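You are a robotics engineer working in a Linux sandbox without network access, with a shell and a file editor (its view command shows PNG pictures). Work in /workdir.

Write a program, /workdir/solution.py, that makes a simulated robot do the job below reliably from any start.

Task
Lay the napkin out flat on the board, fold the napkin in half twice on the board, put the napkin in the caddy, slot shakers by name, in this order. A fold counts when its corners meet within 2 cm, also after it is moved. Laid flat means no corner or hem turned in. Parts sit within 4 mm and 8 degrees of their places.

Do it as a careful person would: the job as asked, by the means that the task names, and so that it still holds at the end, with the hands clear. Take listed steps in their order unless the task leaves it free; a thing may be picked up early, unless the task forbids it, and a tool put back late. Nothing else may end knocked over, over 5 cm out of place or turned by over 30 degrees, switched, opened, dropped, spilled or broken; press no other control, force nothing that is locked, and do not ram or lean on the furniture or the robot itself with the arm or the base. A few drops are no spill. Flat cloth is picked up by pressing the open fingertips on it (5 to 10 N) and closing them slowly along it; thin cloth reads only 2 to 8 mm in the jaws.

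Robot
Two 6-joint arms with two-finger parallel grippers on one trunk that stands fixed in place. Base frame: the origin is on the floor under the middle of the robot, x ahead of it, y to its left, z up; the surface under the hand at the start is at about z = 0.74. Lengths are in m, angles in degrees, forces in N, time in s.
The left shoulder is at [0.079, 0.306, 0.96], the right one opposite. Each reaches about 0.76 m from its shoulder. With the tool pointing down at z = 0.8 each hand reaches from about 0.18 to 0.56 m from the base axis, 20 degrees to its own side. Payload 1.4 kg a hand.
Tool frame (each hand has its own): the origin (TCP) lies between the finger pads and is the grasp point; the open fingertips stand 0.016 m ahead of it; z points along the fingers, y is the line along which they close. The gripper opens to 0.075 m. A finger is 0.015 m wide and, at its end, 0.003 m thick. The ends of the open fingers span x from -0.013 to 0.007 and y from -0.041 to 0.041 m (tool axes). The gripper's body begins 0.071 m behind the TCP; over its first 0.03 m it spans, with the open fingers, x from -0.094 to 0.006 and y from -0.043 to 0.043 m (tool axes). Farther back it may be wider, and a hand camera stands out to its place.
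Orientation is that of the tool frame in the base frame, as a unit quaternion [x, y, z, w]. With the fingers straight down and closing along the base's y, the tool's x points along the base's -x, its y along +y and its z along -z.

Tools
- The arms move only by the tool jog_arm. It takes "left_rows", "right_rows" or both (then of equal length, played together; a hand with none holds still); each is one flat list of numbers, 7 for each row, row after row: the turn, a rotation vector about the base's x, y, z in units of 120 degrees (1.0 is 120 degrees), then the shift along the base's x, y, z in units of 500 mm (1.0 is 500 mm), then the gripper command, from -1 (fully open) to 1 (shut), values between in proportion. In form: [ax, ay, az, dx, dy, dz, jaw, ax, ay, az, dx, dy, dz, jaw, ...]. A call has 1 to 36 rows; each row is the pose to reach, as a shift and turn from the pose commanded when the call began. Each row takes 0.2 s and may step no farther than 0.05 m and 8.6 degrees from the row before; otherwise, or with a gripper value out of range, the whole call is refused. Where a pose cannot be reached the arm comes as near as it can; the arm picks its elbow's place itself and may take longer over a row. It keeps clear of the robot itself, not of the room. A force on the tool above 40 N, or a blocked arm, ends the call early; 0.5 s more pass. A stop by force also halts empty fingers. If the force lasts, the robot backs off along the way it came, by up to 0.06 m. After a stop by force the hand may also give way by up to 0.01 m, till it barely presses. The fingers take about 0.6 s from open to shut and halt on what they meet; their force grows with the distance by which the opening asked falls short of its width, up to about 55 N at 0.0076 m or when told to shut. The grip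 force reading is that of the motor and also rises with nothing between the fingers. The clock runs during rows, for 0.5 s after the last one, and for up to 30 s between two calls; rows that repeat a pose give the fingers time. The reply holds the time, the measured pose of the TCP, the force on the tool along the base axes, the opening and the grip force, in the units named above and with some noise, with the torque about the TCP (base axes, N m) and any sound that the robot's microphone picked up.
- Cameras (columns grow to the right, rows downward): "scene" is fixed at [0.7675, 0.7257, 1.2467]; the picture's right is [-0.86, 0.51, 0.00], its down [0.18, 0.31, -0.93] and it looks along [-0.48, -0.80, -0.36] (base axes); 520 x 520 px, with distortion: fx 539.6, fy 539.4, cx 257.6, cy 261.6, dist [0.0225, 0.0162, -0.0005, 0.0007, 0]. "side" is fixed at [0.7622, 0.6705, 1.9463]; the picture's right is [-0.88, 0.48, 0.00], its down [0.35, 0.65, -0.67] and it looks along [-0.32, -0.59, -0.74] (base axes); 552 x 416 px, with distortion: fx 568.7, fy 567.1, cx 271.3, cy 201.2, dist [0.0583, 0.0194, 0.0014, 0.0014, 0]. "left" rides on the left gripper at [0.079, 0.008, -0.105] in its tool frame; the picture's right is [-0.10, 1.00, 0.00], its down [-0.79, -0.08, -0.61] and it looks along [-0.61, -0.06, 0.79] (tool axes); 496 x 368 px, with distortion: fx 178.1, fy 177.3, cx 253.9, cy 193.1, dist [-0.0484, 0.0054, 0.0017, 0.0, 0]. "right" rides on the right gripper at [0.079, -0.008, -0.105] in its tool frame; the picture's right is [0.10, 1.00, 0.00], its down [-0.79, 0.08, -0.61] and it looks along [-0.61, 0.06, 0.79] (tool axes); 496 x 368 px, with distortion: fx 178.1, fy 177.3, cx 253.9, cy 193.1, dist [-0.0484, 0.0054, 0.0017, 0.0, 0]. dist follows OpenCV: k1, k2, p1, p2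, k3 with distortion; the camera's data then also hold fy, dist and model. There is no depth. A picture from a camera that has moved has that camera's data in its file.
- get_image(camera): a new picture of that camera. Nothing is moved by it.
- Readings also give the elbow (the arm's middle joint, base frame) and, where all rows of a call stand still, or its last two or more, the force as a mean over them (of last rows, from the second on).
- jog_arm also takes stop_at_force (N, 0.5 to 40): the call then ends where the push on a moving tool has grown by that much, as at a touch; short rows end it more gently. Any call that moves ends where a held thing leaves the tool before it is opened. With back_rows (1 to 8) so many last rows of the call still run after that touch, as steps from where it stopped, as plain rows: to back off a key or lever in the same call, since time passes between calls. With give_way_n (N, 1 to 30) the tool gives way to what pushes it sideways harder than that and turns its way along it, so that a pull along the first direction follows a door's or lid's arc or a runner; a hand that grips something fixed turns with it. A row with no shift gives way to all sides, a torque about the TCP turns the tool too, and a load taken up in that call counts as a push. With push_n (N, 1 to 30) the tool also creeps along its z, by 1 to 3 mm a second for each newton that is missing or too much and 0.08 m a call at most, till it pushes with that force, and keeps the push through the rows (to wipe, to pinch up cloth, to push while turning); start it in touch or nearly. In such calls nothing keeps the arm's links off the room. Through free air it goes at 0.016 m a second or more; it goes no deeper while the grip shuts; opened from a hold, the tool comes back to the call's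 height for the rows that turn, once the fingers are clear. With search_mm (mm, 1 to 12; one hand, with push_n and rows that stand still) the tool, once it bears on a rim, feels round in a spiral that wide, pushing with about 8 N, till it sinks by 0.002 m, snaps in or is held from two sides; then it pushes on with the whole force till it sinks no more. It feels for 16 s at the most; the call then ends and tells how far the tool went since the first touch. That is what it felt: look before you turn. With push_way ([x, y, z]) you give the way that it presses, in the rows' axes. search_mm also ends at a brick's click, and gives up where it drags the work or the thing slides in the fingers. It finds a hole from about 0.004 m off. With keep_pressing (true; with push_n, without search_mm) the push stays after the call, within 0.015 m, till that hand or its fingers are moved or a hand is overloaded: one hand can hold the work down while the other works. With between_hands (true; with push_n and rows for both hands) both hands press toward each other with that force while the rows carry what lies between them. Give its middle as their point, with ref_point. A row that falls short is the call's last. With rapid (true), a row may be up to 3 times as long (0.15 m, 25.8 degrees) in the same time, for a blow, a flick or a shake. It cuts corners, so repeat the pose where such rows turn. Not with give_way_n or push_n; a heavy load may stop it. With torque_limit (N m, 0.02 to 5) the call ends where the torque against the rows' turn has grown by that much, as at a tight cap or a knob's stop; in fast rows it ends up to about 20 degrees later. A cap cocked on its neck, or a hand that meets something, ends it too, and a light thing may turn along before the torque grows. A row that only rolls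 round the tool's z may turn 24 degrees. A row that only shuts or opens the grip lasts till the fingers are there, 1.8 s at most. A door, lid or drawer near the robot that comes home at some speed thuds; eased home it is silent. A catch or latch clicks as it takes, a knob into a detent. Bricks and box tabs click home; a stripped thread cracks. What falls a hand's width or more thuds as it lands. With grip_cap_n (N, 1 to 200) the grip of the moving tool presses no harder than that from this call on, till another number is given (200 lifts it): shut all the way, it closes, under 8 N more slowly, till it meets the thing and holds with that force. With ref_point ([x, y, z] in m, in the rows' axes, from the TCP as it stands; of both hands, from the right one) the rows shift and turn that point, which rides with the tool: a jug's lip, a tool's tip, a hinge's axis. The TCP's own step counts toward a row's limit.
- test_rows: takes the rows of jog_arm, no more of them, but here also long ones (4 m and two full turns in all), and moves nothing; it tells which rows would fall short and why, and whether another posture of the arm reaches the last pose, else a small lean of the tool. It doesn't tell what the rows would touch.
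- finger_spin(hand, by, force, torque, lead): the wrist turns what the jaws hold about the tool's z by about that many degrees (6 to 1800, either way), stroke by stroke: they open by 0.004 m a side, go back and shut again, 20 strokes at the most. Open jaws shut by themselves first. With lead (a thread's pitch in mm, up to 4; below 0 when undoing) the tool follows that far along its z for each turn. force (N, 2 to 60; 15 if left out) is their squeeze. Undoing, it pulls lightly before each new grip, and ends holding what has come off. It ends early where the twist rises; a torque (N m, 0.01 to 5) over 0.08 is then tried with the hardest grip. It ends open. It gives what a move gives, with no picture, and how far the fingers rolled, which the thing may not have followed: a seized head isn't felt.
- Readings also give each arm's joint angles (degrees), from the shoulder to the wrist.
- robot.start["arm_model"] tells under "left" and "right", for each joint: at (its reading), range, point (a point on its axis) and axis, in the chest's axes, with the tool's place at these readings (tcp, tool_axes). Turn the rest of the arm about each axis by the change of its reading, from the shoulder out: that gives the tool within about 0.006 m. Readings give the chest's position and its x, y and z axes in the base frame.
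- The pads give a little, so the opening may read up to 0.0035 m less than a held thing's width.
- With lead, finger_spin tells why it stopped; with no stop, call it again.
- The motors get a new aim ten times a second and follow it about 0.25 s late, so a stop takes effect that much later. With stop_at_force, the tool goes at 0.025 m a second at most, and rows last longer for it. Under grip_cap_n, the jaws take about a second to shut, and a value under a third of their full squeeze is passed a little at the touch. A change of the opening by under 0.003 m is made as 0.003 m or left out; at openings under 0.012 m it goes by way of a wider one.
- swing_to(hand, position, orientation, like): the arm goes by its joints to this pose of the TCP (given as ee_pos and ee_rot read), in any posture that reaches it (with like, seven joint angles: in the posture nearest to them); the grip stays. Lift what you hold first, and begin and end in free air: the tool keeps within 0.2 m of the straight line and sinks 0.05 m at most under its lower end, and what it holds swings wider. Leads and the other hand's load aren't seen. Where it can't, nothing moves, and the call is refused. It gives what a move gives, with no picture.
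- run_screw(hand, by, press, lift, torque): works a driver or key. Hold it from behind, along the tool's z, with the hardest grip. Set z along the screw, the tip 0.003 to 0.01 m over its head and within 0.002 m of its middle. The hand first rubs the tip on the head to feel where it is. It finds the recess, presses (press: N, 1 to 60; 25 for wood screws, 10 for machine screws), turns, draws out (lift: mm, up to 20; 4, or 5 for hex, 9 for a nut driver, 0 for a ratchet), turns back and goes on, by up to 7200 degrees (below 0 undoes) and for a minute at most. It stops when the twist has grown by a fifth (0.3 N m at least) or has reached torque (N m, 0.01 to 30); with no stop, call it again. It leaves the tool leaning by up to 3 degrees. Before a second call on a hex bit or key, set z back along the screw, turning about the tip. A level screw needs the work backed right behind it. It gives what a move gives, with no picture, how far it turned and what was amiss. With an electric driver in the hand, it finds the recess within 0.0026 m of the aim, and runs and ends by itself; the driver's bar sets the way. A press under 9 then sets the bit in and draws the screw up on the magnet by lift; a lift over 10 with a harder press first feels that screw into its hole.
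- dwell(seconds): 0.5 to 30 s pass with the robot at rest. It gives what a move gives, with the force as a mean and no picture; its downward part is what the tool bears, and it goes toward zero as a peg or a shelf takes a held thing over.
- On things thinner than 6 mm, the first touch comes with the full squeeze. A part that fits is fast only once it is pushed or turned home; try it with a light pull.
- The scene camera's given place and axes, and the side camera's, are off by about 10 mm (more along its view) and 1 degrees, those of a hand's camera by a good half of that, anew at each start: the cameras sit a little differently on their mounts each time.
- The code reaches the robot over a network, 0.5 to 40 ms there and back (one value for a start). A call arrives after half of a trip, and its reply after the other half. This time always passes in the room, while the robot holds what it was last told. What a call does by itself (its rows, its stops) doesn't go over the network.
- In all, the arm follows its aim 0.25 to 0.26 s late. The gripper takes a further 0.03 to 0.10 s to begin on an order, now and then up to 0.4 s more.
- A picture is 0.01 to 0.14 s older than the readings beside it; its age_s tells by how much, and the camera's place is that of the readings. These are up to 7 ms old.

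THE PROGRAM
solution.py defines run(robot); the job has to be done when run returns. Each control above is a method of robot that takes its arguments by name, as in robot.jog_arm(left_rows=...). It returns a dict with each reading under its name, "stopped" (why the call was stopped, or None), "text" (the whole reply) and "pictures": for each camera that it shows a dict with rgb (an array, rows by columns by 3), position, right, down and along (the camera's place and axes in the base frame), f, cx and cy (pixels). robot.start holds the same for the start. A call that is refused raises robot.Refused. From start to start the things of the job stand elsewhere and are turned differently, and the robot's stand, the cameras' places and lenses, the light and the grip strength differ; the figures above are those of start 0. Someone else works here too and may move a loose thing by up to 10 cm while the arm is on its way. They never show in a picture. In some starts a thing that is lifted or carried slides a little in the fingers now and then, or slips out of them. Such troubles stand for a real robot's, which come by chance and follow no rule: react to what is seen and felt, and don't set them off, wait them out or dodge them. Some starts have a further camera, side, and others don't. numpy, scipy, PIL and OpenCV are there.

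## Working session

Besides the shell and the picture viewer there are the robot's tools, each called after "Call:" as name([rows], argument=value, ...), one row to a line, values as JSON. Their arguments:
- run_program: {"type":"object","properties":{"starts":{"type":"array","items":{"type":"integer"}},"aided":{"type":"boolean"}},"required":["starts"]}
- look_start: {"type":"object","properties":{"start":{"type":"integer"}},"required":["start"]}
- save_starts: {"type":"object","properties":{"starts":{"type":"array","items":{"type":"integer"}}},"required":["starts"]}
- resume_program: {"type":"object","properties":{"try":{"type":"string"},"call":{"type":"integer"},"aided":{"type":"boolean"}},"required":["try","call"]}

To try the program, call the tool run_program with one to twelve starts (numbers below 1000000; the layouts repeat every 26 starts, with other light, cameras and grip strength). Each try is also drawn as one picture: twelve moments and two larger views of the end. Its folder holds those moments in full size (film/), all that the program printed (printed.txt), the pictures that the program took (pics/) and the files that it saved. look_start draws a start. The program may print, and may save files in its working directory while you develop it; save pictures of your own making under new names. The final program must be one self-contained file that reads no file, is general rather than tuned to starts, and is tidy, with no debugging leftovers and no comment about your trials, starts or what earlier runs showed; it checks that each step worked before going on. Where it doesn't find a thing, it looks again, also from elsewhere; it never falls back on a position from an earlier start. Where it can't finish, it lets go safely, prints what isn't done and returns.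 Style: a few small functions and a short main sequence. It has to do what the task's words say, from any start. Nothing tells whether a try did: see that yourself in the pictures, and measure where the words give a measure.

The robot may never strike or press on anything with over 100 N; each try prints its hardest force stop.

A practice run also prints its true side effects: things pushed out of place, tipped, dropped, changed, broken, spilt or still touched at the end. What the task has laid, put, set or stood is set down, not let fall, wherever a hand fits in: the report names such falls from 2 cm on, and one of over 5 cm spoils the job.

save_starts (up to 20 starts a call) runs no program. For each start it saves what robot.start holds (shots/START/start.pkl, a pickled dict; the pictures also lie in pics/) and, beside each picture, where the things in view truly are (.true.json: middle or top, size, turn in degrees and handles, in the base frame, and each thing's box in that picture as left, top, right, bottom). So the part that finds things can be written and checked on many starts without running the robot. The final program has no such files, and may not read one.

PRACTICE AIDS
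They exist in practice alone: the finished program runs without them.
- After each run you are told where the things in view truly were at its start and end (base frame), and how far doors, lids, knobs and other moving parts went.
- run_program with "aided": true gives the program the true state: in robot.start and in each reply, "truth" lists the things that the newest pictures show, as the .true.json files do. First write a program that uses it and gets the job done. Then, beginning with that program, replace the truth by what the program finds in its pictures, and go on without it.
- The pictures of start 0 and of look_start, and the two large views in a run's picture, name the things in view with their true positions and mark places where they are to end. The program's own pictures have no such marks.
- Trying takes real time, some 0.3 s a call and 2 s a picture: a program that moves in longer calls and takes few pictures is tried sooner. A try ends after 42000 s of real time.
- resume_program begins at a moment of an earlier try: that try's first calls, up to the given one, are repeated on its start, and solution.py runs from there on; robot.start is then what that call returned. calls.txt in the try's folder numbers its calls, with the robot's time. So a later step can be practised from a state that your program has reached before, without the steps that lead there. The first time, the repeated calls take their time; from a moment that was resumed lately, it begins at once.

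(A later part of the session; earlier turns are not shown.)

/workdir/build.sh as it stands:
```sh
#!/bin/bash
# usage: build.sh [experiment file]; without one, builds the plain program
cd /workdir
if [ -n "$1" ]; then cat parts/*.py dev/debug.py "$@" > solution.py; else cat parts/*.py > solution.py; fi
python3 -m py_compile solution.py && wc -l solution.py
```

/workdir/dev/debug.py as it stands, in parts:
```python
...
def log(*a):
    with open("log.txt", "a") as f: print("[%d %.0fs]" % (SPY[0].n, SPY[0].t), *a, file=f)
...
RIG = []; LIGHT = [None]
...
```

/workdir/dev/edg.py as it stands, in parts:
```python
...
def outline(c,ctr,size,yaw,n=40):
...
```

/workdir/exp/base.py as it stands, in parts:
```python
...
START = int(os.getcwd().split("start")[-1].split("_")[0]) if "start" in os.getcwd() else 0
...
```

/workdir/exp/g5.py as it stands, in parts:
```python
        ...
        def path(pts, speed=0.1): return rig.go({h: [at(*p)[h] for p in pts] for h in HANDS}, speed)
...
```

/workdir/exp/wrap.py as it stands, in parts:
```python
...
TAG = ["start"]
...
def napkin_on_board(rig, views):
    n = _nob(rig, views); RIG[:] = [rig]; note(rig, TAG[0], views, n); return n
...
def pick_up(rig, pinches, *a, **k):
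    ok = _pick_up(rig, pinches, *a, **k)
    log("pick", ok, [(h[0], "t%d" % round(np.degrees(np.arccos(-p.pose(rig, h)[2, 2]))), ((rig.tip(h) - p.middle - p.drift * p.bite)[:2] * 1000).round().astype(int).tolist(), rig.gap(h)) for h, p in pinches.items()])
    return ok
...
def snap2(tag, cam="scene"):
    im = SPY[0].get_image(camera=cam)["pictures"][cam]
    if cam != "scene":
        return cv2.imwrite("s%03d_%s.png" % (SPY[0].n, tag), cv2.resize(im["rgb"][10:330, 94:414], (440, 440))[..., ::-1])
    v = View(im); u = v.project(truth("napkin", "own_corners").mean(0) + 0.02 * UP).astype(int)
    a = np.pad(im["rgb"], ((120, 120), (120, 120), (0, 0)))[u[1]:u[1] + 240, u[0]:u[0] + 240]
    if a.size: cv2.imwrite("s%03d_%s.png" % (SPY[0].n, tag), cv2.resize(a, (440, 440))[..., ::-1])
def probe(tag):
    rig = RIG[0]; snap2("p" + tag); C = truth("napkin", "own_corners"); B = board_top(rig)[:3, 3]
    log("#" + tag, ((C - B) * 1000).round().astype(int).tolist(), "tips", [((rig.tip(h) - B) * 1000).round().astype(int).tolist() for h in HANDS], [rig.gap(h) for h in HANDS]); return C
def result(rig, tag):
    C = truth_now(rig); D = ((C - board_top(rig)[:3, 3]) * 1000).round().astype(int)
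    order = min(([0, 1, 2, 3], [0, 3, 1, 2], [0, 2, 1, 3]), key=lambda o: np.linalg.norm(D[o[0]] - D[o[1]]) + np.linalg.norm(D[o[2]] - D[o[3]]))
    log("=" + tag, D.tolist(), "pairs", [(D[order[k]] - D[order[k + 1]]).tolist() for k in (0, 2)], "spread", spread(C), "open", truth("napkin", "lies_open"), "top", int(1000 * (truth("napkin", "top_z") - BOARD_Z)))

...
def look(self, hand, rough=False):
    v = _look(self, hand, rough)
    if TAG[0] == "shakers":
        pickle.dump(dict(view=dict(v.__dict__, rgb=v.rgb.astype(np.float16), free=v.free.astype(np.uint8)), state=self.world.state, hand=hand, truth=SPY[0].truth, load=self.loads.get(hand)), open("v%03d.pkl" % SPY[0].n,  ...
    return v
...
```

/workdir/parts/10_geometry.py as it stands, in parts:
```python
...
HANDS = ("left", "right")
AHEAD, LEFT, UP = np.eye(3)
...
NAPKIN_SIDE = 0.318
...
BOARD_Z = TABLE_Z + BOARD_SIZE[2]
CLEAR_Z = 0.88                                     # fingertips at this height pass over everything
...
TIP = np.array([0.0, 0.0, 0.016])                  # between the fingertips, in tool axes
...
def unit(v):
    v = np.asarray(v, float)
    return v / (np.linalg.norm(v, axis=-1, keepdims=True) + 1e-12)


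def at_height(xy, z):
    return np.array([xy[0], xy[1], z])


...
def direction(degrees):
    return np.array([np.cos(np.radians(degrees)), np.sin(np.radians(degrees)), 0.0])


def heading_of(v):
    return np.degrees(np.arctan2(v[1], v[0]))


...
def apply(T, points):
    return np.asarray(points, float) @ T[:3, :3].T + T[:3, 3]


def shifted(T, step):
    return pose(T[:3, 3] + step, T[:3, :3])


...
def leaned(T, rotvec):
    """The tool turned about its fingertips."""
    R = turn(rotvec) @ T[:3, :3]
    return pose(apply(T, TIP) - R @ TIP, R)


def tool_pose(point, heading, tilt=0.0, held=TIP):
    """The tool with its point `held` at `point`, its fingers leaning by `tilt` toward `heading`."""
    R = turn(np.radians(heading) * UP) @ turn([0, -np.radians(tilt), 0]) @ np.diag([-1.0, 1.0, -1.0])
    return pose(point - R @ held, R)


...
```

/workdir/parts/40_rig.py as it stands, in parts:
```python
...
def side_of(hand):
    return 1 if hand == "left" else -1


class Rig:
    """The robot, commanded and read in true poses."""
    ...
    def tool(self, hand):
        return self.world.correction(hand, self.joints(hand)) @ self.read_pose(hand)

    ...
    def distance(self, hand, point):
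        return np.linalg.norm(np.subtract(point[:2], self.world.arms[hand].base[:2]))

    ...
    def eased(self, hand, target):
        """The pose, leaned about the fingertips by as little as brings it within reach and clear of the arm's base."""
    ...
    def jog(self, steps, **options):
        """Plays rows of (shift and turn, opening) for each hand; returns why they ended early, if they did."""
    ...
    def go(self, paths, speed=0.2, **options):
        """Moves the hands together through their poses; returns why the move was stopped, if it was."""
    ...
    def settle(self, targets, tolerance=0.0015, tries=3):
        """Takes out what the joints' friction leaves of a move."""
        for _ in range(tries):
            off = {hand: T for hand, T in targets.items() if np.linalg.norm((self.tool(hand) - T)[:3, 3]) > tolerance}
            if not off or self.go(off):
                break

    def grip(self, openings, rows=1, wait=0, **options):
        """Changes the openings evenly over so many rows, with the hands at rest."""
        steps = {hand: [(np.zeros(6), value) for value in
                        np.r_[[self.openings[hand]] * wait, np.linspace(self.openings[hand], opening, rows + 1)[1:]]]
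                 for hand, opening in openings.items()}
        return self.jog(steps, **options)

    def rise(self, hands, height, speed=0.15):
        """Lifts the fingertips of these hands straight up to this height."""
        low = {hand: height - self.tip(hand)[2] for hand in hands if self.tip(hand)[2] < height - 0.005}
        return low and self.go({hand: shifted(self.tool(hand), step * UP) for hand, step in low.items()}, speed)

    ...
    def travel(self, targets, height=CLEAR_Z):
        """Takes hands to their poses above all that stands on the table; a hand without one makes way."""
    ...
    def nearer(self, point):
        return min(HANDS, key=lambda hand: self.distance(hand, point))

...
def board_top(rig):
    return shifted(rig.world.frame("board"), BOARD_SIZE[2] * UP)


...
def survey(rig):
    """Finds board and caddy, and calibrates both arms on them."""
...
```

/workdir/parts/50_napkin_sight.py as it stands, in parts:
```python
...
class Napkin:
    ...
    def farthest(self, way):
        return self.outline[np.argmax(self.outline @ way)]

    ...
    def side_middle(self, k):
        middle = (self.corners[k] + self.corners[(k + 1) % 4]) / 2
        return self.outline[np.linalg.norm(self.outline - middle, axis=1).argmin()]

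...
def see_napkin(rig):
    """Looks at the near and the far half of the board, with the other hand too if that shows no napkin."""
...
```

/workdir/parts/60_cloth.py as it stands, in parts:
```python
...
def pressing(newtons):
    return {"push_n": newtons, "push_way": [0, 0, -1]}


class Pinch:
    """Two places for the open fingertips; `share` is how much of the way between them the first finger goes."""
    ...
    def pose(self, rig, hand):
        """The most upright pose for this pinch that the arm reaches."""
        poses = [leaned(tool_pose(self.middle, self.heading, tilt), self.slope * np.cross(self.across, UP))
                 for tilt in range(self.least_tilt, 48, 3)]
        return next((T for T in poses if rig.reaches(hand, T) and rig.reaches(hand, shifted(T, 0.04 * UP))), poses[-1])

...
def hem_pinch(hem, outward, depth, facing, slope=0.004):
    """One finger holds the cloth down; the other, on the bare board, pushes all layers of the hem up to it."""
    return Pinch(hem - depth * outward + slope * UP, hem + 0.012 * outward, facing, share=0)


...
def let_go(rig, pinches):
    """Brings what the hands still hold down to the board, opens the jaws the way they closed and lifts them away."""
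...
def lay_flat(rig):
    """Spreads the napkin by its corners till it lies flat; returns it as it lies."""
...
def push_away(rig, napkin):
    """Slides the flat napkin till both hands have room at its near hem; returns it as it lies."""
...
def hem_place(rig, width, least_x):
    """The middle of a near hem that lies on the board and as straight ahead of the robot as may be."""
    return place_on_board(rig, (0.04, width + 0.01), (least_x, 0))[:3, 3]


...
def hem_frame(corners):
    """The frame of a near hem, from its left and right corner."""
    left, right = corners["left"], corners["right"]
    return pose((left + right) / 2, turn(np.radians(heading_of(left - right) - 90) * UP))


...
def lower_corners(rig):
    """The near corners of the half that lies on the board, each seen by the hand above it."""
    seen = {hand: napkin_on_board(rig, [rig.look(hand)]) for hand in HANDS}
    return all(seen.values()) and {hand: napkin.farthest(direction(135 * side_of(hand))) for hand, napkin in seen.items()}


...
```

View /workdir/tmp/m.png

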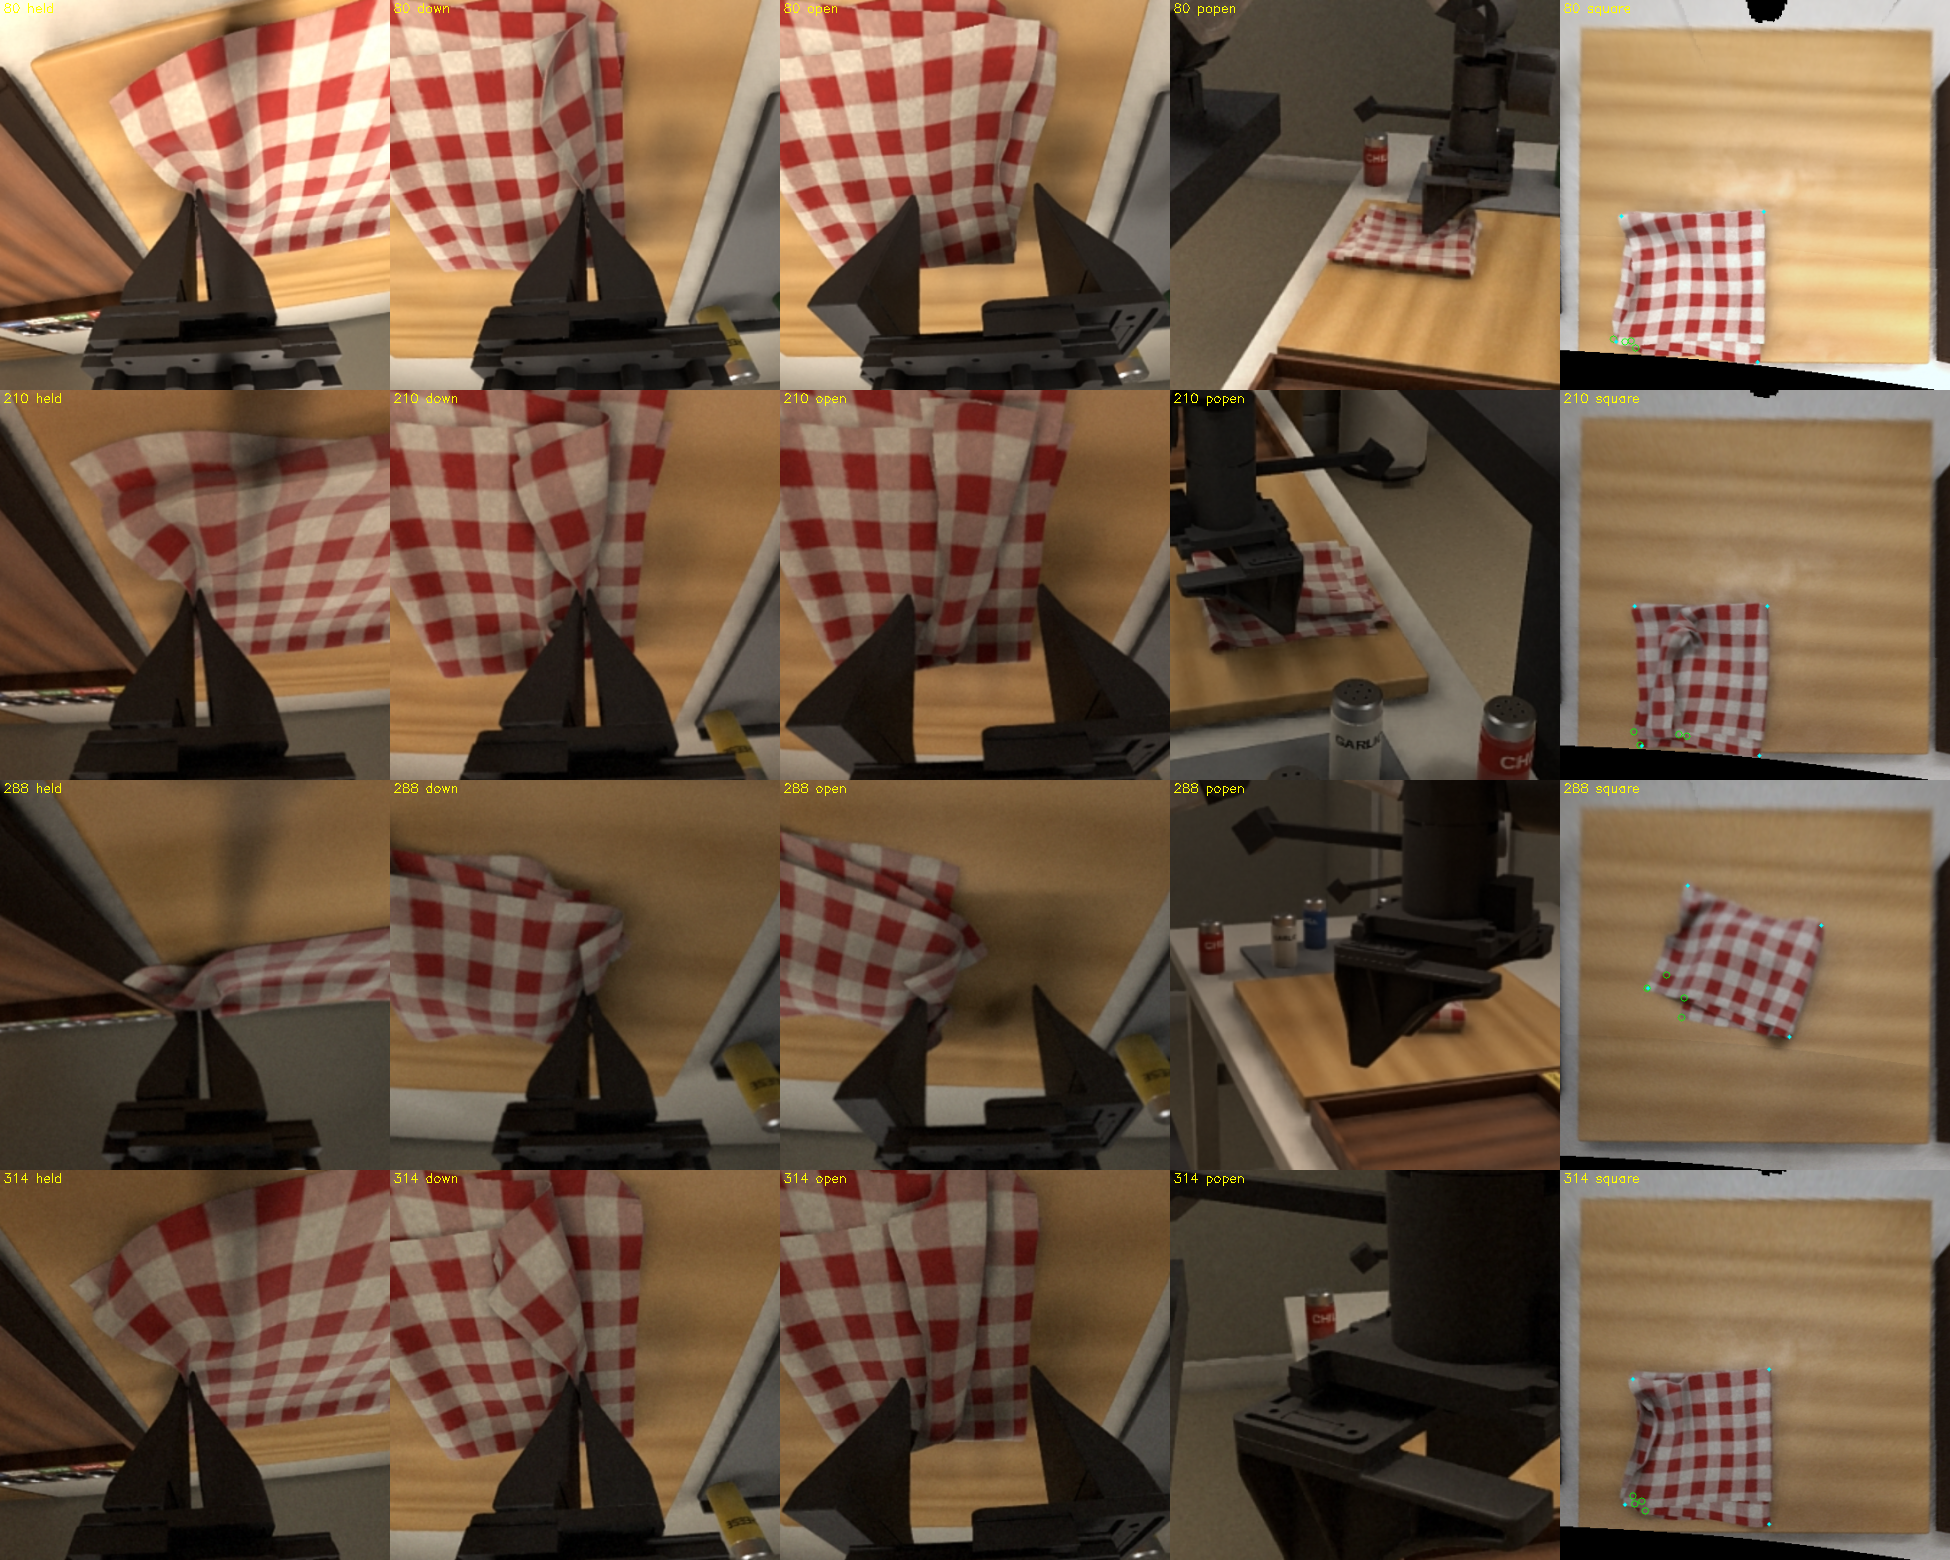

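```bash
cd /workdir; grep "@" runs/095_start158/log.txt | cut -c1-150 | tail -12; cat > exp/p6.py <<'E'
def first_pinch(rig, hand, corner, hem, V):
    side = side_of(hand); kind, d, inset = V.get(hand[0], ("diag", 0.027, 0))
    if kind == "diag": return hem_pinch(corner, hem[:3, :3] @ direction(180 - 45 * side + inset * side), d, 45 * side, 0)
    if kind == "ridge":
        m = corner + inset * (hem[:3, :3] @ direction(-45 * side)); a = hem[:3, :3] @ direction(45 * side)
        return Pinch(m - d / 2 * a, m + d / 2 * a, -45 * side)
def fold1(rig, napkin, V):
    TAG[0] = "fold1"
    corners = {"left": napkin.corners[1], "right": napkin.corners[2]}
    hem = hem_frame(corners); width = NAPKIN_SIDE
    pinches = {hand: first_pinch(rig, hand, corner, hem, V) for hand, corner in corners.items()}
    if pick_up(rig, pinches):
        grips = {}; probe("lifted"); snap2("lifted", "right")
        for hand, pinch in pinches.items():
            held = pinch.middle + pinch.drift * pinch.bite
            inset = (held - corners[hand]) @ hem[:3, :3] * [1, 1, 0]
            R = hem[:3, :3].T @ rig.tool(hand)[:3, :3]
            grips[hand] = pose(inset - R @ TIP, R)
        place = hem_place(rig, width, 0.32) + 0.01 * AHEAD
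        paths = {hand: [shifted(rig.tool(hand), [0.04, 0, 0.15])] + [shifted(T, place + [x, side_of(hand) * width / 2, z - (apply(T, TIP)[0] - 0.019) * (z > 0.2)])
                 for x, z in [(-0.09, 0.335), (-0.065, 0.3), (0.005, 0.255), (0.13, 0.14), (0.11, 0.125)]] for hand, T in grips.items()}
        rig.go(paths, 0.1)
        for steps in ([(0.07, 0.105), (0.035, 0.07)], [(0.015, 0.035), (0, V.get("h1", 0.014))]):
            below = lower_corners(rig); hem = hem_frame(below)
            log("below", [((below[h] - board_top(rig)[:3, 3])[:2] * 1000).round() for h in HANDS], "place", ((place - board_top(rig)[:3, 3]) * 1000).round()); 
            paths = {hand: [pose(below[hand], hem[:3, :3]) @ shifted(T, [x, 0, z]) for x, z in steps] for hand, T in grips.items()}
            rig.go(paths, 0.06)
        rig.settle({hand: path[-1] for hand, path in paths.items()}); probe("placed"); snap2("placed", "right")
    let_go(rig, pinches)
def fold2(rig, strip, V):
    TAG[0] = "fold2"; d, h = V.get("d", 0.03), V.get("h", 0.014); C = strip.corners
    start = strip.outline[np.linalg.norm(strip.outline - (C[2] + V.get("f", 0.5) * (C[3] - C[2])), axis=1).argmin()]
    out = np.cross(unit(C[3] - C[2]), UP); along = unit(C[0] - C[1]); onward = np.cross(UP, along)
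    reach = np.linalg.norm(start - C[2]) - 0.006; end = C[1] + reach * along
    hand = min(HANDS, key=lambda hand: max(rig.distance(hand, start), rig.distance(hand, end)))
    pinch = hem_pinch(start, out, d, 0, V.get("slope", 0.003))
    if pick_up(rig, {hand: pinch}):
        snap2("held", hand); probe("held")
        a, h0, h1 = at_height(pinch.first, BOARD_Z), pinch.heading, heading_of(along)
        def P(t):
            b = end - (d + 0.012) * onward; mid, L = (a + b) / 2, (b - a) / 2
            return leaned(tool_pose(mid - L * np.cos(t) + (h + V.get("k", 0.65) * np.linalg.norm(L) * np.sin(t)) * UP, h0 + (h1 - h0) * t / np.pi), along * np.radians(V.get("end", 0)) * t / np.pi)
        rig.go({hand: [P(t) for t in np.radians([20, 45, 70, 90, 105])]}, 0.1)
        seen = napkin_on_board(rig, [rig.look(hand)]).farthest(direction(135)); log("moved", ((seen - C[1]) * 1000).round()); end = seen + reach * along
        rig.go({hand: [P(t) for t in np.radians([120, 140, 165, 180])]}, 0.1); rig.settle({hand: rig.eased(hand, P(np.pi))}, 0.002)
        probe("down"); snap2("down", hand)
        if V.get("sweep"):
            rig.jog({hand: [(np.r_[onward * (o / 2 + s), 0, 0, 0], o) for o, s in [(0.015, 0), (0.03, 0), (0.045, 0), (0.055, 0.005)] + [(0.055, x) for x in np.linspace(0.015, d + 0.022, 6)]]})
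        else: rig.grip({hand: 0.075}, rows=3)
        snap2("open", hand); probe("open")
    else: rig.grip({hand: 0.075}, rows=4)
    rig.rise([hand], CLEAR_Z, 0.1)
def pat(rig, point, way, V):
    hand = rig.nearer(point); rig.openings[hand] = 0.0
    rig.travel({hand: tool_pose(point - 0.04 * way + 0.03 * UP, 0)}); T = {hand: tool_pose(point - 0.035 * way + 0.012 * UP, 0)}; rig.go(T, 0.08); rig.settle(T)
    T = {hand: tool_pose(point + 0.011 * UP, 0)}; rig.go(T, 0.05); rig.settle(T); probe("swept")
    rig.grip({hand: 0.0}, rows=7, **pressing(4)); snap2("pat", hand); probe("pat")
    rig.rise([hand], BOARD_Z + 0.05, 0.08)
VARIANTS = [dict(r=("diag", 0.018, 0), d=0.035),
            dict(r=("diag", 0.022, 0), d=0.03),
            dict(r=("diag", 0.014, 0), d=0.025),
            dict(r=("ridge", 0.045, 0.012), d=0.035, sweep=1),
            dict(r=("ridge", 0.05, 0.025), d=0.03, sweep=1),
            dict(r=("ridge", 0.04, 0.04), d=0.025, sweep=1),
            dict(r=("diag", 0.018, 0), d=0.035, end=-30),
            dict(r=("diag", 0.022, 25), d=0.03, end=-30),
            dict(r=("diag", 0.022, -25), d=0.03, f=0.35),
            dict(r=("ridge", 0.06, 0.02), d=0.03, f=0.65),
            dict(r=("diag", 0.014, 0), d=0.045, sweep=1),
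            dict(r=("diag", 0.033, 0), d=0.03, h=0.03)]
def experiment(robot):
    V = VARIANTS[(START // 26 - 1) % len(VARIANTS)]; log("V", V); CAP[0] = 250
    rig = Rig(robot); survey(rig); RIG[:] = [rig]
    n = lay_flat(rig); log("FLAT"); CAP[0] = 330
    n = push_away(rig, n); fold1(rig, n, V); TAG[0] = "strip"; n = see_napkin(rig); result(rig, "strip")
    fold2(rig, n, V); TAG[0] = "square"; n = see_napkin(rig); result(rig, "square")
    pat(rig, n.corners[1] + [0.014, -0.008, 0], LEFT, V); result(rig, "pat1")
    pat(rig, n.side_middle(0) + [0.02, -0.008, 0], LEFT, V); TAG[0] = "patted"; n = see_napkin(rig); result(rig, "pat2")
E
./build.sh exp/base.py exp/wrap.py exp/p6.py; python3 -c "print([2+26*k for k in range(13,25)])"
```

```text
[85 138s] @draw_c z[1 1 1 1] open 0.95 err [4 2 1 8] A0.94 [314 310 294 310] b[ 0  6  3 31]
[96 154s] @draw_c z[1 1 1 1] open 0.99 err [ 4  3  1 25] A0.95 [311 313 309 290] b[ -3   6   3 -23]
[107 176s] @unroll z[1 1 1 1] open 0.81 err [4 2 1 3] A0.79 [309 312 272 224] b[  1   6   5 -11]
[118 197s] @draw_c z[1 1 1 1] open 0.97 err [3 2 2 6] A0.95 [313 311 300 310] b[1 6 3 5]
[131 214s] @draw_c z[1 1 1 1] open 0.99 err [ 3  3  1 31] A0.95 [311 312 313 286] b[  0   5   4 -16]
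[142 230s] @draw_c z[1 1 1 1] open 0.99 err [ 3  2  2 31] A0.95 [306 310 312 288] b[  2   5   4 -16]
[154 244s] @draw_c z[1 1 1 1] open 0.99 err [ 4  3  2 25] A0.96 [314 313 311 292] b[  1   6   4 -17]
[165 258s] @unroll z[1 1 1 1] open 0.84 err [ 4  3  2 10] A0.82 [272 313 306 228] b[-45   6   4   8]
[177 276s] @draw_c z[1 1 1 1] open 0.99 err [ 3  2  1 22] A0.95 [305 313 295 309] b[  0   5   4 -14]
[188 296s] @draw_c z[1 1 1 1] open 1.00 err [4 2 2 4] A0.96 [313 310 308 314] b[ 0  5  4 10]
[200 313s] @draw_c z[1 1 1 1] open 0.99 err [6 3 2 6] A0.97 [311 314 312 308] b[ 4  5  5 10]
[212 327s] @draw_c z[1 1 1 1] open 1.00 err [4 3 2 4] A0.97 [313 314 312 311] b[0 6 4 9]
1590 solution.py
[340, 366, 392, 418, 444, 470, 496, 522, 548, 574, 600, 626]
```

Call:
run_program(starts=[340,366,392,418,444,470,496,522,548,574,600,626], aided=true)

```text
start 340: the program ran to its end; ended at 184 s after 150 calls; force stops 0; side effects: none; picture: runs/096_start340/film.png
truly, at the start (base frame, m): napkin middle [0.481, 0.127, 0.775], its own corners [[0.637, 0.095, 0.763], [0.554, 0.27, 0.763], [0.365, 0.101, 0.765], [0.424, -0.023, 0.763]], 45% lying open; board top [0.515, 0.082, 0.762], turned -90.0 degrees; caddy top [0.453, -0.27, 0.746], turned -90.0 degrees; cheese shaker middle [0.625, 0.342, 0.788], turned 95.0 degrees; chili shaker middle [0.319, 0.401, 0.778], turned -155.0 degrees; basil shaker middle [0.598, 0.429, 0.788], turned 10.0 degrees; garlic shaker middle [0.419, 0.372, 0.788], turned -5.0 degrees; fennel shaker middle [0.486, 0.45, 0.788], turned 114.0 degrees; board middle [0.515, 0.082, 0.751], turned -90.0 degrees; caddy middle [0.489, -0.27, 0.755], turned -90.0 degrees; shaker stand middle [0.518, 0.405, 0.753], turned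 -88.0 degrees
truly, at the end (base frame, m): napkin middle [0.431, 0.116, 0.769], its own corners [[0.367, 0.115, 0.787], [0.364, 0.201, 0.763], [0.354, 0.188, 0.763], [0.368, 0.172, 0.776]], 26% lying open; board top [0.515, 0.082, 0.762], turned -90.0 degrees; caddy top [0.453, -0.27, 0.746], turned -90.0 degrees; cheese shaker middle [0.625, 0.342, 0.788], turned 95.0 degrees; chili shaker middle [0.319, 0.401, 0.778], turned -155.0 degrees; basil shaker middle [0.598, 0.429, 0.788], turned 10.0 degrees; garlic shaker middle [0.419, 0.372, 0.788], turned -5.0 degrees; fennel shaker middle [0.486, 0.45, 0.788], turned 114.0 degrees; board middle [0.515, 0.082, 0.751], turned -90.0 degrees; shaker stand middle [0.518, 0.405, 0.753], turned -88.0 degrees; caddy middle [0.489, -0.27, 0.755], turned -90.0 degrees

start 366: the program ran to its end; ended at 190 s after 156 calls; force stops 0; side effects: none; picture: runs/096_start366/film.png
truly, at the start (base frame, m): napkin middle [0.481, 0.127, 0.775], its own corners [[0.637, 0.094, 0.763], [0.554, 0.27, 0.763], [0.365, 0.101, 0.765], [0.424, -0.023, 0.763]], 45% lying open; board top [0.515, 0.082, 0.762], turned -90.0 degrees; caddy top [0.453, -0.27, 0.746], turned -90.0 degrees; cheese shaker middle [0.625, 0.341, 0.788], turned 95.0 degrees; chili shaker middle [0.319, 0.401, 0.778], turned -155.0 degrees; basil shaker middle [0.598, 0.429, 0.788], turned 10.0 degrees; garlic shaker middle [0.419, 0.372, 0.788], turned -5.0 degrees; fennel shaker middle [0.486, 0.45, 0.788], turned 114.0 degrees; board middle [0.515, 0.082, 0.751], turned -90.0 degrees; caddy middle [0.489, -0.27, 0.755], turned -90.0 degrees; shaker stand middle [0.518, 0.405, 0.753], turned -88.0 degrees
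truly, at the end (base frame, m): napkin middle [0.404, 0.089, 0.767], its own corners [[0.39, 0.043, 0.771], [0.321, 0.173, 0.763], [0.32, 0.164, 0.768], [0.383, 0.123, 0.766]], 27% lying open; board top [0.515, 0.082, 0.762], turned -90.0 degrees; caddy top [0.453, -0.27, 0.746], turned -90.0 degrees; cheese shaker middle [0.625, 0.341, 0.788], turned 95.0 degrees; chili shaker middle [0.319, 0.401, 0.778], turned -155.0 degrees; basil shaker middle [0.598, 0.429, 0.788], turned 10.0 degrees; garlic shaker middle [0.419, 0.372, 0.788], turned -5.0 degrees; fennel shaker middle [0.486, 0.45, 0.788], turned 114.0 degrees; board middle [0.515, 0.082, 0.751], turned -90.0 degrees; shaker stand middle [0.518, 0.405, 0.753], turned -88.0 degrees; caddy middle [0.489, -0.27, 0.755], turned -90.0 degrees

start 392: the program ran to its end; ended at 180 s after 143 calls; force stops 0; side effects: none; picture: runs/096_start392/film.png
truly, at the start (base frame, m): napkin middle [0.481, 0.127, 0.775], its own corners [[0.637, 0.095, 0.763], [0.554, 0.27, 0.763], [0.365, 0.101, 0.765], [0.424, -0.023, 0.763]], 45% lying open; board top [0.515, 0.082, 0.762], turned -90.0 degrees; caddy top [0.453, -0.27, 0.746], turned -90.0 degrees; cheese shaker middle [0.625, 0.342, 0.788], turned 95.0 degrees; chili shaker middle [0.319, 0.401, 0.778], turned -155.0 degrees; basil shaker middle [0.598, 0.429, 0.788], turned 10.0 degrees; garlic shaker middle [0.419, 0.372, 0.788], turned -5.0 degrees; fennel shaker middle [0.486, 0.45, 0.788], turned 114.0 degrees; board middle [0.515, 0.082, 0.751], turned -90.0 degrees; caddy middle [0.489, -0.27, 0.755], turned -90.0 degrees; shaker stand middle [0.518, 0.405, 0.753], turned -88.0 degrees
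truly, at the end (base frame, m): napkin middle [0.434, 0.131, 0.767], its own corners [[0.378, 0.216, 0.769], [0.364, 0.216, 0.763], [0.361, 0.213, 0.763], [0.42, 0.174, 0.764]], 27% lying open; board top [0.515, 0.082, 0.762], turned -90.0 degrees; caddy top [0.453, -0.27, 0.746], turned -90.0 degrees; cheese shaker middle [0.625, 0.342, 0.788], turned 95.0 degrees; chili shaker middle [0.319, 0.401, 0.778], turned -155.0 degrees; basil shaker middle [0.598, 0.429, 0.788], turned 10.0 degrees; garlic shaker middle [0.419, 0.372, 0.788], turned -5.0 degrees; fennel shaker middle [0.486, 0.45, 0.788], turned 114.0 degrees; board middle [0.515, 0.082, 0.751], turned -90.0 degrees; shaker stand middle [0.518, 0.405, 0.753], turned -88.0 degrees; caddy middle [0.489, -0.27, 0.755], turned -90.0 degrees

start 418: the program ran to its end; ended at 185 s after 149 calls; force stops 0; side effects: none; picture: runs/096_start418/film.png
truly, at the start (base frame, m): napkin middle [0.481, 0.127, 0.775], its own corners [[0.637, 0.095, 0.763], [0.554, 0.27, 0.763], [0.365, 0.101, 0.765], [0.424, -0.023, 0.763]], 45% lying open; board top [0.515, 0.082, 0.762], turned -90.0 degrees; caddy top [0.453, -0.27, 0.746], turned -90.0 degrees; cheese shaker middle [0.625, 0.342, 0.788], turned 95.0 degrees; chili shaker middle [0.319, 0.401, 0.778], turned -155.0 degrees; basil shaker middle [0.598, 0.429, 0.788], turned 10.0 degrees; garlic shaker middle [0.419, 0.372, 0.788], turned -5.0 degrees; fennel shaker middle [0.486, 0.45, 0.788], turned 114.0 degrees; board middle [0.515, 0.082, 0.751], turned -90.0 degrees; caddy middle [0.489, -0.27, 0.755], turned -90.0 degrees; shaker stand middle [0.518, 0.405, 0.753], turned -88.0 degrees
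truly, at the end (base frame, m): napkin middle [0.432, 0.205, 0.768], its own corners [[0.361, 0.216, 0.766], [0.361, 0.278, 0.763], [0.354, 0.267, 0.763], [0.391, 0.221, 0.779]], 24% lying open; board top [0.515, 0.082, 0.762], turned -90.0 degrees; caddy top [0.453, -0.27, 0.746], turned -90.0 degrees; cheese shaker middle [0.625, 0.342, 0.788], turned 95.0 degrees; chili shaker middle [0.319, 0.401, 0.778], turned -155.0 degrees; basil shaker middle [0.598, 0.429, 0.788], turned 10.0 degrees; garlic shaker middle [0.419, 0.372, 0.788], turned -5.0 degrees; fennel shaker middle [0.486, 0.45, 0.788], turned 114.0 degrees; board middle [0.515, 0.082, 0.751], turned -90.0 degrees; shaker stand middle [0.518, 0.405, 0.753], turned -88.0 degrees; caddy middle [0.489, -0.27, 0.755], turned -90.0 degrees

start 444: the program ran to its end; ended at 182 s after 145 calls; force stops 0; side effects: none; picture: runs/096_start444/film.png
truly, at the start (base frame, m): napkin middle [0.481, 0.127, 0.775], its own corners [[0.637, 0.094, 0.763], [0.554, 0.27, 0.763], [0.365, 0.101, 0.765], [0.424, -0.023, 0.763]], 45% lying open; board top [0.515, 0.082, 0.762], turned -90.0 degrees; caddy top [0.453, -0.27, 0.746], turned -90.0 degrees; cheese shaker middle [0.625, 0.341, 0.788], turned 95.0 degrees; chili shaker middle [0.319, 0.401, 0.778], turned -155.0 degrees; basil shaker middle [0.598, 0.429, 0.788], turned 10.0 degrees; garlic shaker middle [0.419, 0.372, 0.788], turned -5.0 degrees; fennel shaker middle [0.486, 0.45, 0.788], turned 114.0 degrees; board middle [0.515, 0.082, 0.751], turned -90.0 degrees; caddy middle [0.489, -0.27, 0.755], turned -90.0 degrees; shaker stand middle [0.518, 0.405, 0.753], turned -88.0 degrees
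truly, at the end (base frame, m): napkin middle [0.44, 0.142, 0.766], its own corners [[0.358, 0.221, 0.767], [0.356, 0.2, 0.763], [0.363, 0.194, 0.764], [0.398, 0.217, 0.764]], 25% lying open; board top [0.515, 0.082, 0.762], turned -90.0 degrees; caddy top [0.453, -0.27, 0.746], turned -90.0 degrees; cheese shaker middle [0.625, 0.341, 0.788], turned 95.0 degrees; chili shaker middle [0.319, 0.401, 0.778], turned -155.0 degrees; basil shaker middle [0.598, 0.429, 0.788], turned 10.0 degrees; garlic shaker middle [0.419, 0.372, 0.788], turned -5.0 degrees; fennel shaker middle [0.486, 0.45, 0.788], turned 114.0 degrees; board middle [0.515, 0.082, 0.751], turned -90.0 degrees; shaker stand middle [0.518, 0.405, 0.753], turned -88.0 degrees; caddy middle [0.489, -0.27, 0.755], turned -90.0 degrees

start 470: the program ran to its end; ended at 188 s after 149 calls; force stops 0; side effects: none; picture: runs/096_start470/film.png
truly, at the start (base frame, m): napkin middle [0.481, 0.127, 0.775], its own corners [[0.637, 0.095, 0.763], [0.554, 0.27, 0.763], [0.365, 0.101, 0.765], [0.424, -0.023, 0.763]], 45% lying open; board top [0.515, 0.082, 0.762], turned -90.0 degrees; caddy top [0.453, -0.27, 0.746], turned -90.0 degrees; cheese shaker middle [0.625, 0.342, 0.788], turned 95.0 degrees; chili shaker middle [0.319, 0.401, 0.778], turned -155.0 degrees; basil shaker middle [0.598, 0.429, 0.788], turned 10.0 degrees; garlic shaker middle [0.419, 0.372, 0.788], turned -5.0 degrees; fennel shaker middle [0.486, 0.45, 0.788], turned 114.0 degrees; board middle [0.515, 0.082, 0.751], turned -90.0 degrees; caddy middle [0.489, -0.27, 0.755], turned -90.0 degrees; shaker stand middle [0.518, 0.405, 0.753], turned -88.0 degrees
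truly, at the end (base frame, m): napkin middle [0.421, 0.108, 0.767], its own corners [[0.291, 0.01, 0.741], [0.369, 0.212, 0.763], [0.367, 0.204, 0.763], [0.401, 0.234, 0.769]], 36% lying open; board top [0.515, 0.082, 0.762], turned -90.0 degrees; caddy top [0.453, -0.27, 0.746], turned -90.0 degrees; cheese shaker middle [0.625, 0.342, 0.788], turned 95.0 degrees; chili shaker middle [0.319, 0.401, 0.778], turned -155.0 degrees; basil shaker middle [0.598, 0.429, 0.788], turned 10.0 degrees; garlic shaker middle [0.419, 0.372, 0.788], turned -5.0 degrees; fennel shaker middle [0.486, 0.45, 0.788], turned 114.0 degrees; board middle [0.515, 0.082, 0.751], turned -90.0 degrees; shaker stand middle [0.518, 0.405, 0.753], turned -88.0 degrees; caddy middle [0.489, -0.27, 0.755], turned -90.0 degrees

start 496: the program ran to its end; ended at 168 s after 133 calls; force stops 0; side effects: none; picture: runs/096_start496/film.png
truly, at the start (base frame, m): napkin middle [0.481, 0.127, 0.775], its own corners [[0.637, 0.095, 0.763], [0.554, 0.27, 0.763], [0.365, 0.101, 0.765], [0.424, -0.023, 0.763]], 45% lying open; board top [0.515, 0.082, 0.762], turned -90.0 degrees; caddy top [0.453, -0.27, 0.746], turned -90.0 degrees; cheese shaker middle [0.625, 0.342, 0.788], turned 95.0 degrees; chili shaker middle [0.319, 0.401, 0.778], turned -155.0 degrees; basil shaker middle [0.598, 0.429, 0.788], turned 10.0 degrees; garlic shaker middle [0.419, 0.372, 0.788], turned -5.0 degrees; fennel shaker middle [0.486, 0.45, 0.788], turned 114.0 degrees; board middle [0.515, 0.082, 0.751], turned -90.0 degrees; shaker stand middle [0.518, 0.405, 0.753], turned -88.0 degrees; caddy middle [0.489, -0.27, 0.755], turned -90.0 degrees
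truly, at the end (base frame, m): napkin middle [0.51, 0.134, 0.767], its own corners [[0.576, 0.049, 0.765], [0.655, 0.235, 0.763], [0.345, 0.213, 0.763], [0.535, 0.071, 0.77]], 53% lying open; board top [0.515, 0.082, 0.762], turned -90.0 degrees; caddy top [0.453, -0.27, 0.746], turned -90.0 degrees; cheese shaker middle [0.625, 0.342, 0.788], turned 95.0 degrees; chili shaker middle [0.319, 0.401, 0.778], turned -155.0 degrees; basil shaker middle [0.598, 0.429, 0.788], turned 10.0 degrees; garlic shaker middle [0.419, 0.372, 0.788], turned -5.0 degrees; fennel shaker middle [0.486, 0.45, 0.788], turned 114.0 degrees; board middle [0.515, 0.082, 0.751], turned -90.0 degrees; shaker stand middle [0.518, 0.405, 0.753], turned -88.0 degrees; caddy middle [0.489, -0.27, 0.755], turned -90.0 degrees

start 522: the program ran to its end; ended at 183 s after 147 calls; force stops 0; side effects: none; picture: runs/096_start522/film.png
truly, at the start (base frame, m): napkin middle [0.481, 0.127, 0.775], its own corners [[0.637, 0.094, 0.763], [0.554, 0.27, 0.763], [0.365, 0.101, 0.765], [0.424, -0.023, 0.763]], 45% lying open; board top [0.515, 0.082, 0.762], turned -90.0 degrees; caddy top [0.453, -0.27, 0.746], turned -90.0 degrees; cheese shaker middle [0.625, 0.341, 0.788], turned 95.0 degrees; chili shaker middle [0.319, 0.401, 0.778], turned -155.0 degrees; basil shaker middle [0.598, 0.429, 0.788], turned 10.0 degrees; garlic shaker middle [0.419, 0.372, 0.788], turned -5.0 degrees; fennel shaker middle [0.486, 0.45, 0.788], turned 114.0 degrees; board middle [0.515, 0.082, 0.751], turned -90.0 degrees; shaker stand middle [0.518, 0.405, 0.753], turned -88.0 degrees; caddy middle [0.489, -0.27, 0.755], turned -90.0 degrees
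truly, at the end (base frame, m): napkin middle [0.404, 0.115, 0.767], its own corners [[0.273, 0.07, 0.74], [0.338, 0.212, 0.763], [0.339, 0.207, 0.764], [0.357, 0.167, 0.772]], 34% lying open; board top [0.515, 0.082, 0.762], turned -90.0 degrees; caddy top [0.453, -0.27, 0.746], turned -90.0 degrees; cheese shaker middle [0.625, 0.341, 0.788], turned 95.0 degrees; chili shaker middle [0.319, 0.401, 0.778], turned -155.0 degrees; basil shaker middle [0.598, 0.429, 0.788], turned 10.0 degrees; garlic shaker middle [0.419, 0.372, 0.788], turned -5.0 degrees; fennel shaker middle [0.486, 0.45, 0.788], turned 114.0 degrees; board middle [0.515, 0.082, 0.751], turned -90.0 degrees; shaker stand middle [0.518, 0.405, 0.753], turned -88.0 degrees; caddy middle [0.489, -0.27, 0.755], turned -90.0 degrees

start 548: the program ran to its end; ended at 188 s after 151 calls; force stops 0; side effects: none; picture: runs/096_start548/film.png
truly, at the start (base frame, m): napkin middle [0.481, 0.127, 0.775], its own corners [[0.637, 0.095, 0.763], [0.554, 0.27, 0.763], [0.365, 0.101, 0.765], [0.424, -0.023, 0.763]], 45% lying open; board top [0.515, 0.082, 0.762], turned -90.0 degrees; caddy top [0.453, -0.27, 0.746], turned -90.0 degrees; cheese shaker middle [0.625, 0.342, 0.788], turned 95.0 degrees; chili shaker middle [0.319, 0.401, 0.778], turned -155.0 degrees; basil shaker middle [0.598, 0.429, 0.788], turned 10.0 degrees; garlic shaker middle [0.419, 0.372, 0.788], turned -5.0 degrees; fennel shaker middle [0.486, 0.45, 0.788], turned 114.0 degrees; board middle [0.515, 0.082, 0.751], turned -90.0 degrees; caddy middle [0.489, -0.27, 0.755], turned -90.0 degrees; shaker stand middle [0.518, 0.405, 0.753], turned -88.0 degrees
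truly, at the end (base frame, m): napkin middle [0.428, 0.097, 0.768], its own corners [[0.325, -0.053, 0.763], [0.361, 0.191, 0.763], [0.363, 0.191, 0.764], [0.385, 0.218, 0.783]], 34% lying open; board top [0.515, 0.082, 0.762], turned -90.0 degrees; caddy top [0.453, -0.27, 0.746], turned -90.0 degrees; cheese shaker middle [0.625, 0.342, 0.788], turned 95.0 degrees; chili shaker middle [0.319, 0.401, 0.778], turned -155.0 degrees; basil shaker middle [0.598, 0.429, 0.788], turned 10.0 degrees; garlic shaker middle [0.419, 0.372, 0.788], turned -5.0 degrees; fennel shaker middle [0.486, 0.45, 0.788], turned 114.0 degrees; board middle [0.515, 0.082, 0.751], turned -90.0 degrees; shaker stand middle [0.518, 0.405, 0.753], turned -88.0 degrees; caddy middle [0.489, -0.27, 0.755], turned -90.0 degrees

start 574: the program ran to its end; ended at 183 s after 146 calls; force stops 0; side effects: none; picture: runs/096_start574/film.png
truly, at the start (base frame, m): napkin middle [0.481, 0.127, 0.775], its own corners [[0.637, 0.095, 0.763], [0.554, 0.27, 0.763], [0.365, 0.101, 0.765], [0.424, -0.023, 0.763]], 45% lying open; board top [0.515, 0.082, 0.762], turned -90.0 degrees; caddy top [0.453, -0.27, 0.746], turned -90.0 degrees; cheese shaker middle [0.625, 0.342, 0.788], turned 95.0 degrees; chili shaker middle [0.319, 0.401, 0.778], turned -155.0 degrees; basil shaker middle [0.598, 0.429, 0.788], turned 10.0 degrees; garlic shaker middle [0.419, 0.372, 0.788], turned -5.0 degrees; fennel shaker middle [0.486, 0.45, 0.788], turned 114.0 degrees; board middle [0.515, 0.082, 0.751], turned -90.0 degrees; caddy middle [0.489, -0.27, 0.755], turned -90.0 degrees; shaker stand middle [0.518, 0.405, 0.753], turned -88.0 degrees
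truly, at the end (base frame, m): napkin middle [0.466, 0.128, 0.768], its own corners [[0.443, 0.074, 0.771], [0.38, 0.19, 0.763], [0.379, 0.182, 0.763], [0.435, 0.109, 0.772]], 25% lying open; board top [0.515, 0.082, 0.762], turned -90.0 degrees; caddy top [0.453, -0.27, 0.746], turned -90.0 degrees; cheese shaker middle [0.625, 0.342, 0.788], turned 95.0 degrees; chili shaker middle [0.319, 0.401, 0.778], turned -155.0 degrees; basil shaker middle [0.598, 0.429, 0.788], turned 10.0 degrees; garlic shaker middle [0.419, 0.372, 0.788], turned -5.0 degrees; fennel shaker middle [0.486, 0.45, 0.788], turned 114.0 degrees; board middle [0.515, 0.082, 0.751], turned -90.0 degrees; shaker stand middle [0.518, 0.405, 0.753], turned -88.0 degrees; caddy middle [0.489, -0.27, 0.755], turned -90.0 degrees

start 600: the program ran to its end; ended at 191 s after 153 calls; force stops 0; side effects: none; picture: runs/096_start600/film.png
truly, at the start (base frame, m): napkin middle [0.481, 0.127, 0.775], its own corners [[0.637, 0.095, 0.763], [0.554, 0.27, 0.763], [0.365, 0.101, 0.765], [0.424, -0.023, 0.763]], 45% lying open; board top [0.515, 0.082, 0.762], turned -90.0 degrees; caddy top [0.453, -0.27, 0.746], turned -90.0 degrees; cheese shaker middle [0.625, 0.342, 0.788], turned 95.0 degrees; chili shaker middle [0.319, 0.401, 0.778], turned -155.0 degrees; basil shaker middle [0.598, 0.429, 0.788], turned 10.0 degrees; garlic shaker middle [0.419, 0.372, 0.788], turned -5.0 degrees; fennel shaker middle [0.486, 0.45, 0.788], turned 114.0 degrees; board middle [0.515, 0.082, 0.751], turned -90.0 degrees; caddy middle [0.489, -0.27, 0.755], turned -90.0 degrees; shaker stand middle [0.518, 0.405, 0.753], turned -88.0 degrees
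truly, at the end (base frame, m): napkin middle [0.461, 0.157, 0.771], its own corners [[0.357, 0.255, 0.763], [0.343, 0.229, 0.763], [0.381, 0.189, 0.763], [0.475, 0.093, 0.786]], 30% lying open; board top [0.515, 0.082, 0.762], turned -90.0 degrees; caddy top [0.453, -0.27, 0.746], turned -90.0 degrees; cheese shaker middle [0.625, 0.342, 0.788], turned 95.0 degrees; chili shaker middle [0.319, 0.401, 0.778], turned -155.0 degrees; basil shaker middle [0.598, 0.429, 0.788], turned 10.0 degrees; garlic shaker middle [0.419, 0.372, 0.788], turned -5.0 degrees; fennel shaker middle [0.486, 0.45, 0.788], turned 114.0 degrees; board middle [0.515, 0.082, 0.751], turned -90.0 degrees; shaker stand middle [0.518, 0.405, 0.753], turned -88.0 degrees; caddy middle [0.489, -0.27, 0.755], turned -90.0 degrees

start 626: the program ran to its end; ended at 182 s after 150 calls; force stops 0; side effects: none; picture: runs/096_start626/film.png
truly, at the start (base frame, m): napkin middle [0.481, 0.127, 0.775], its own corners [[0.637, 0.094, 0.763], [0.554, 0.27, 0.763], [0.365, 0.101, 0.765], [0.424, -0.023, 0.763]], 45% lying open; board top [0.515, 0.082, 0.762], turned -90.0 degrees; caddy top [0.453, -0.27, 0.746], turned -90.0 degrees; cheese shaker middle [0.625, 0.341, 0.788], turned 95.0 degrees; chili shaker middle [0.319, 0.401, 0.778], turned -155.0 degrees; basil shaker middle [0.598, 0.429, 0.788], turned 10.0 degrees; garlic shaker middle [0.419, 0.372, 0.788], turned -5.0 degrees; fennel shaker middle [0.486, 0.45, 0.788], turned 114.0 degrees; board middle [0.515, 0.082, 0.751], turned -90.0 degrees; shaker stand middle [0.518, 0.405, 0.753], turned -88.0 degrees; caddy middle [0.489, -0.27, 0.755], turned -90.0 degrees
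truly, at the end (base frame, m): napkin middle [0.455, 0.13, 0.768], its own corners [[0.383, 0.159, 0.803], [0.385, 0.198, 0.763], [0.38, 0.194, 0.763], [0.403, 0.194, 0.779]], 26% lying open; board top [0.515, 0.082, 0.762], turned -90.0 degrees; caddy top [0.453, -0.27, 0.746], turned -90.0 degrees; cheese shaker middle [0.625, 0.341, 0.788], turned 95.0 degrees; chili shaker middle [0.319, 0.401, 0.778], turned -155.0 degrees; basil shaker middle [0.598, 0.429, 0.788], turned 10.0 degrees; garlic shaker middle [0.419, 0.372, 0.788], turned -5.0 degrees; fennel shaker middle [0.486, 0.45, 0.788], turned 114.0 degrees; board middle [0.515, 0.082, 0.751], turned -90.0 degrees; shaker stand middle [0.518, 0.405, 0.753], turned -88.0 degrees; caddy middle [0.489, -0.27, 0.755], turned -90.0 degrees
```

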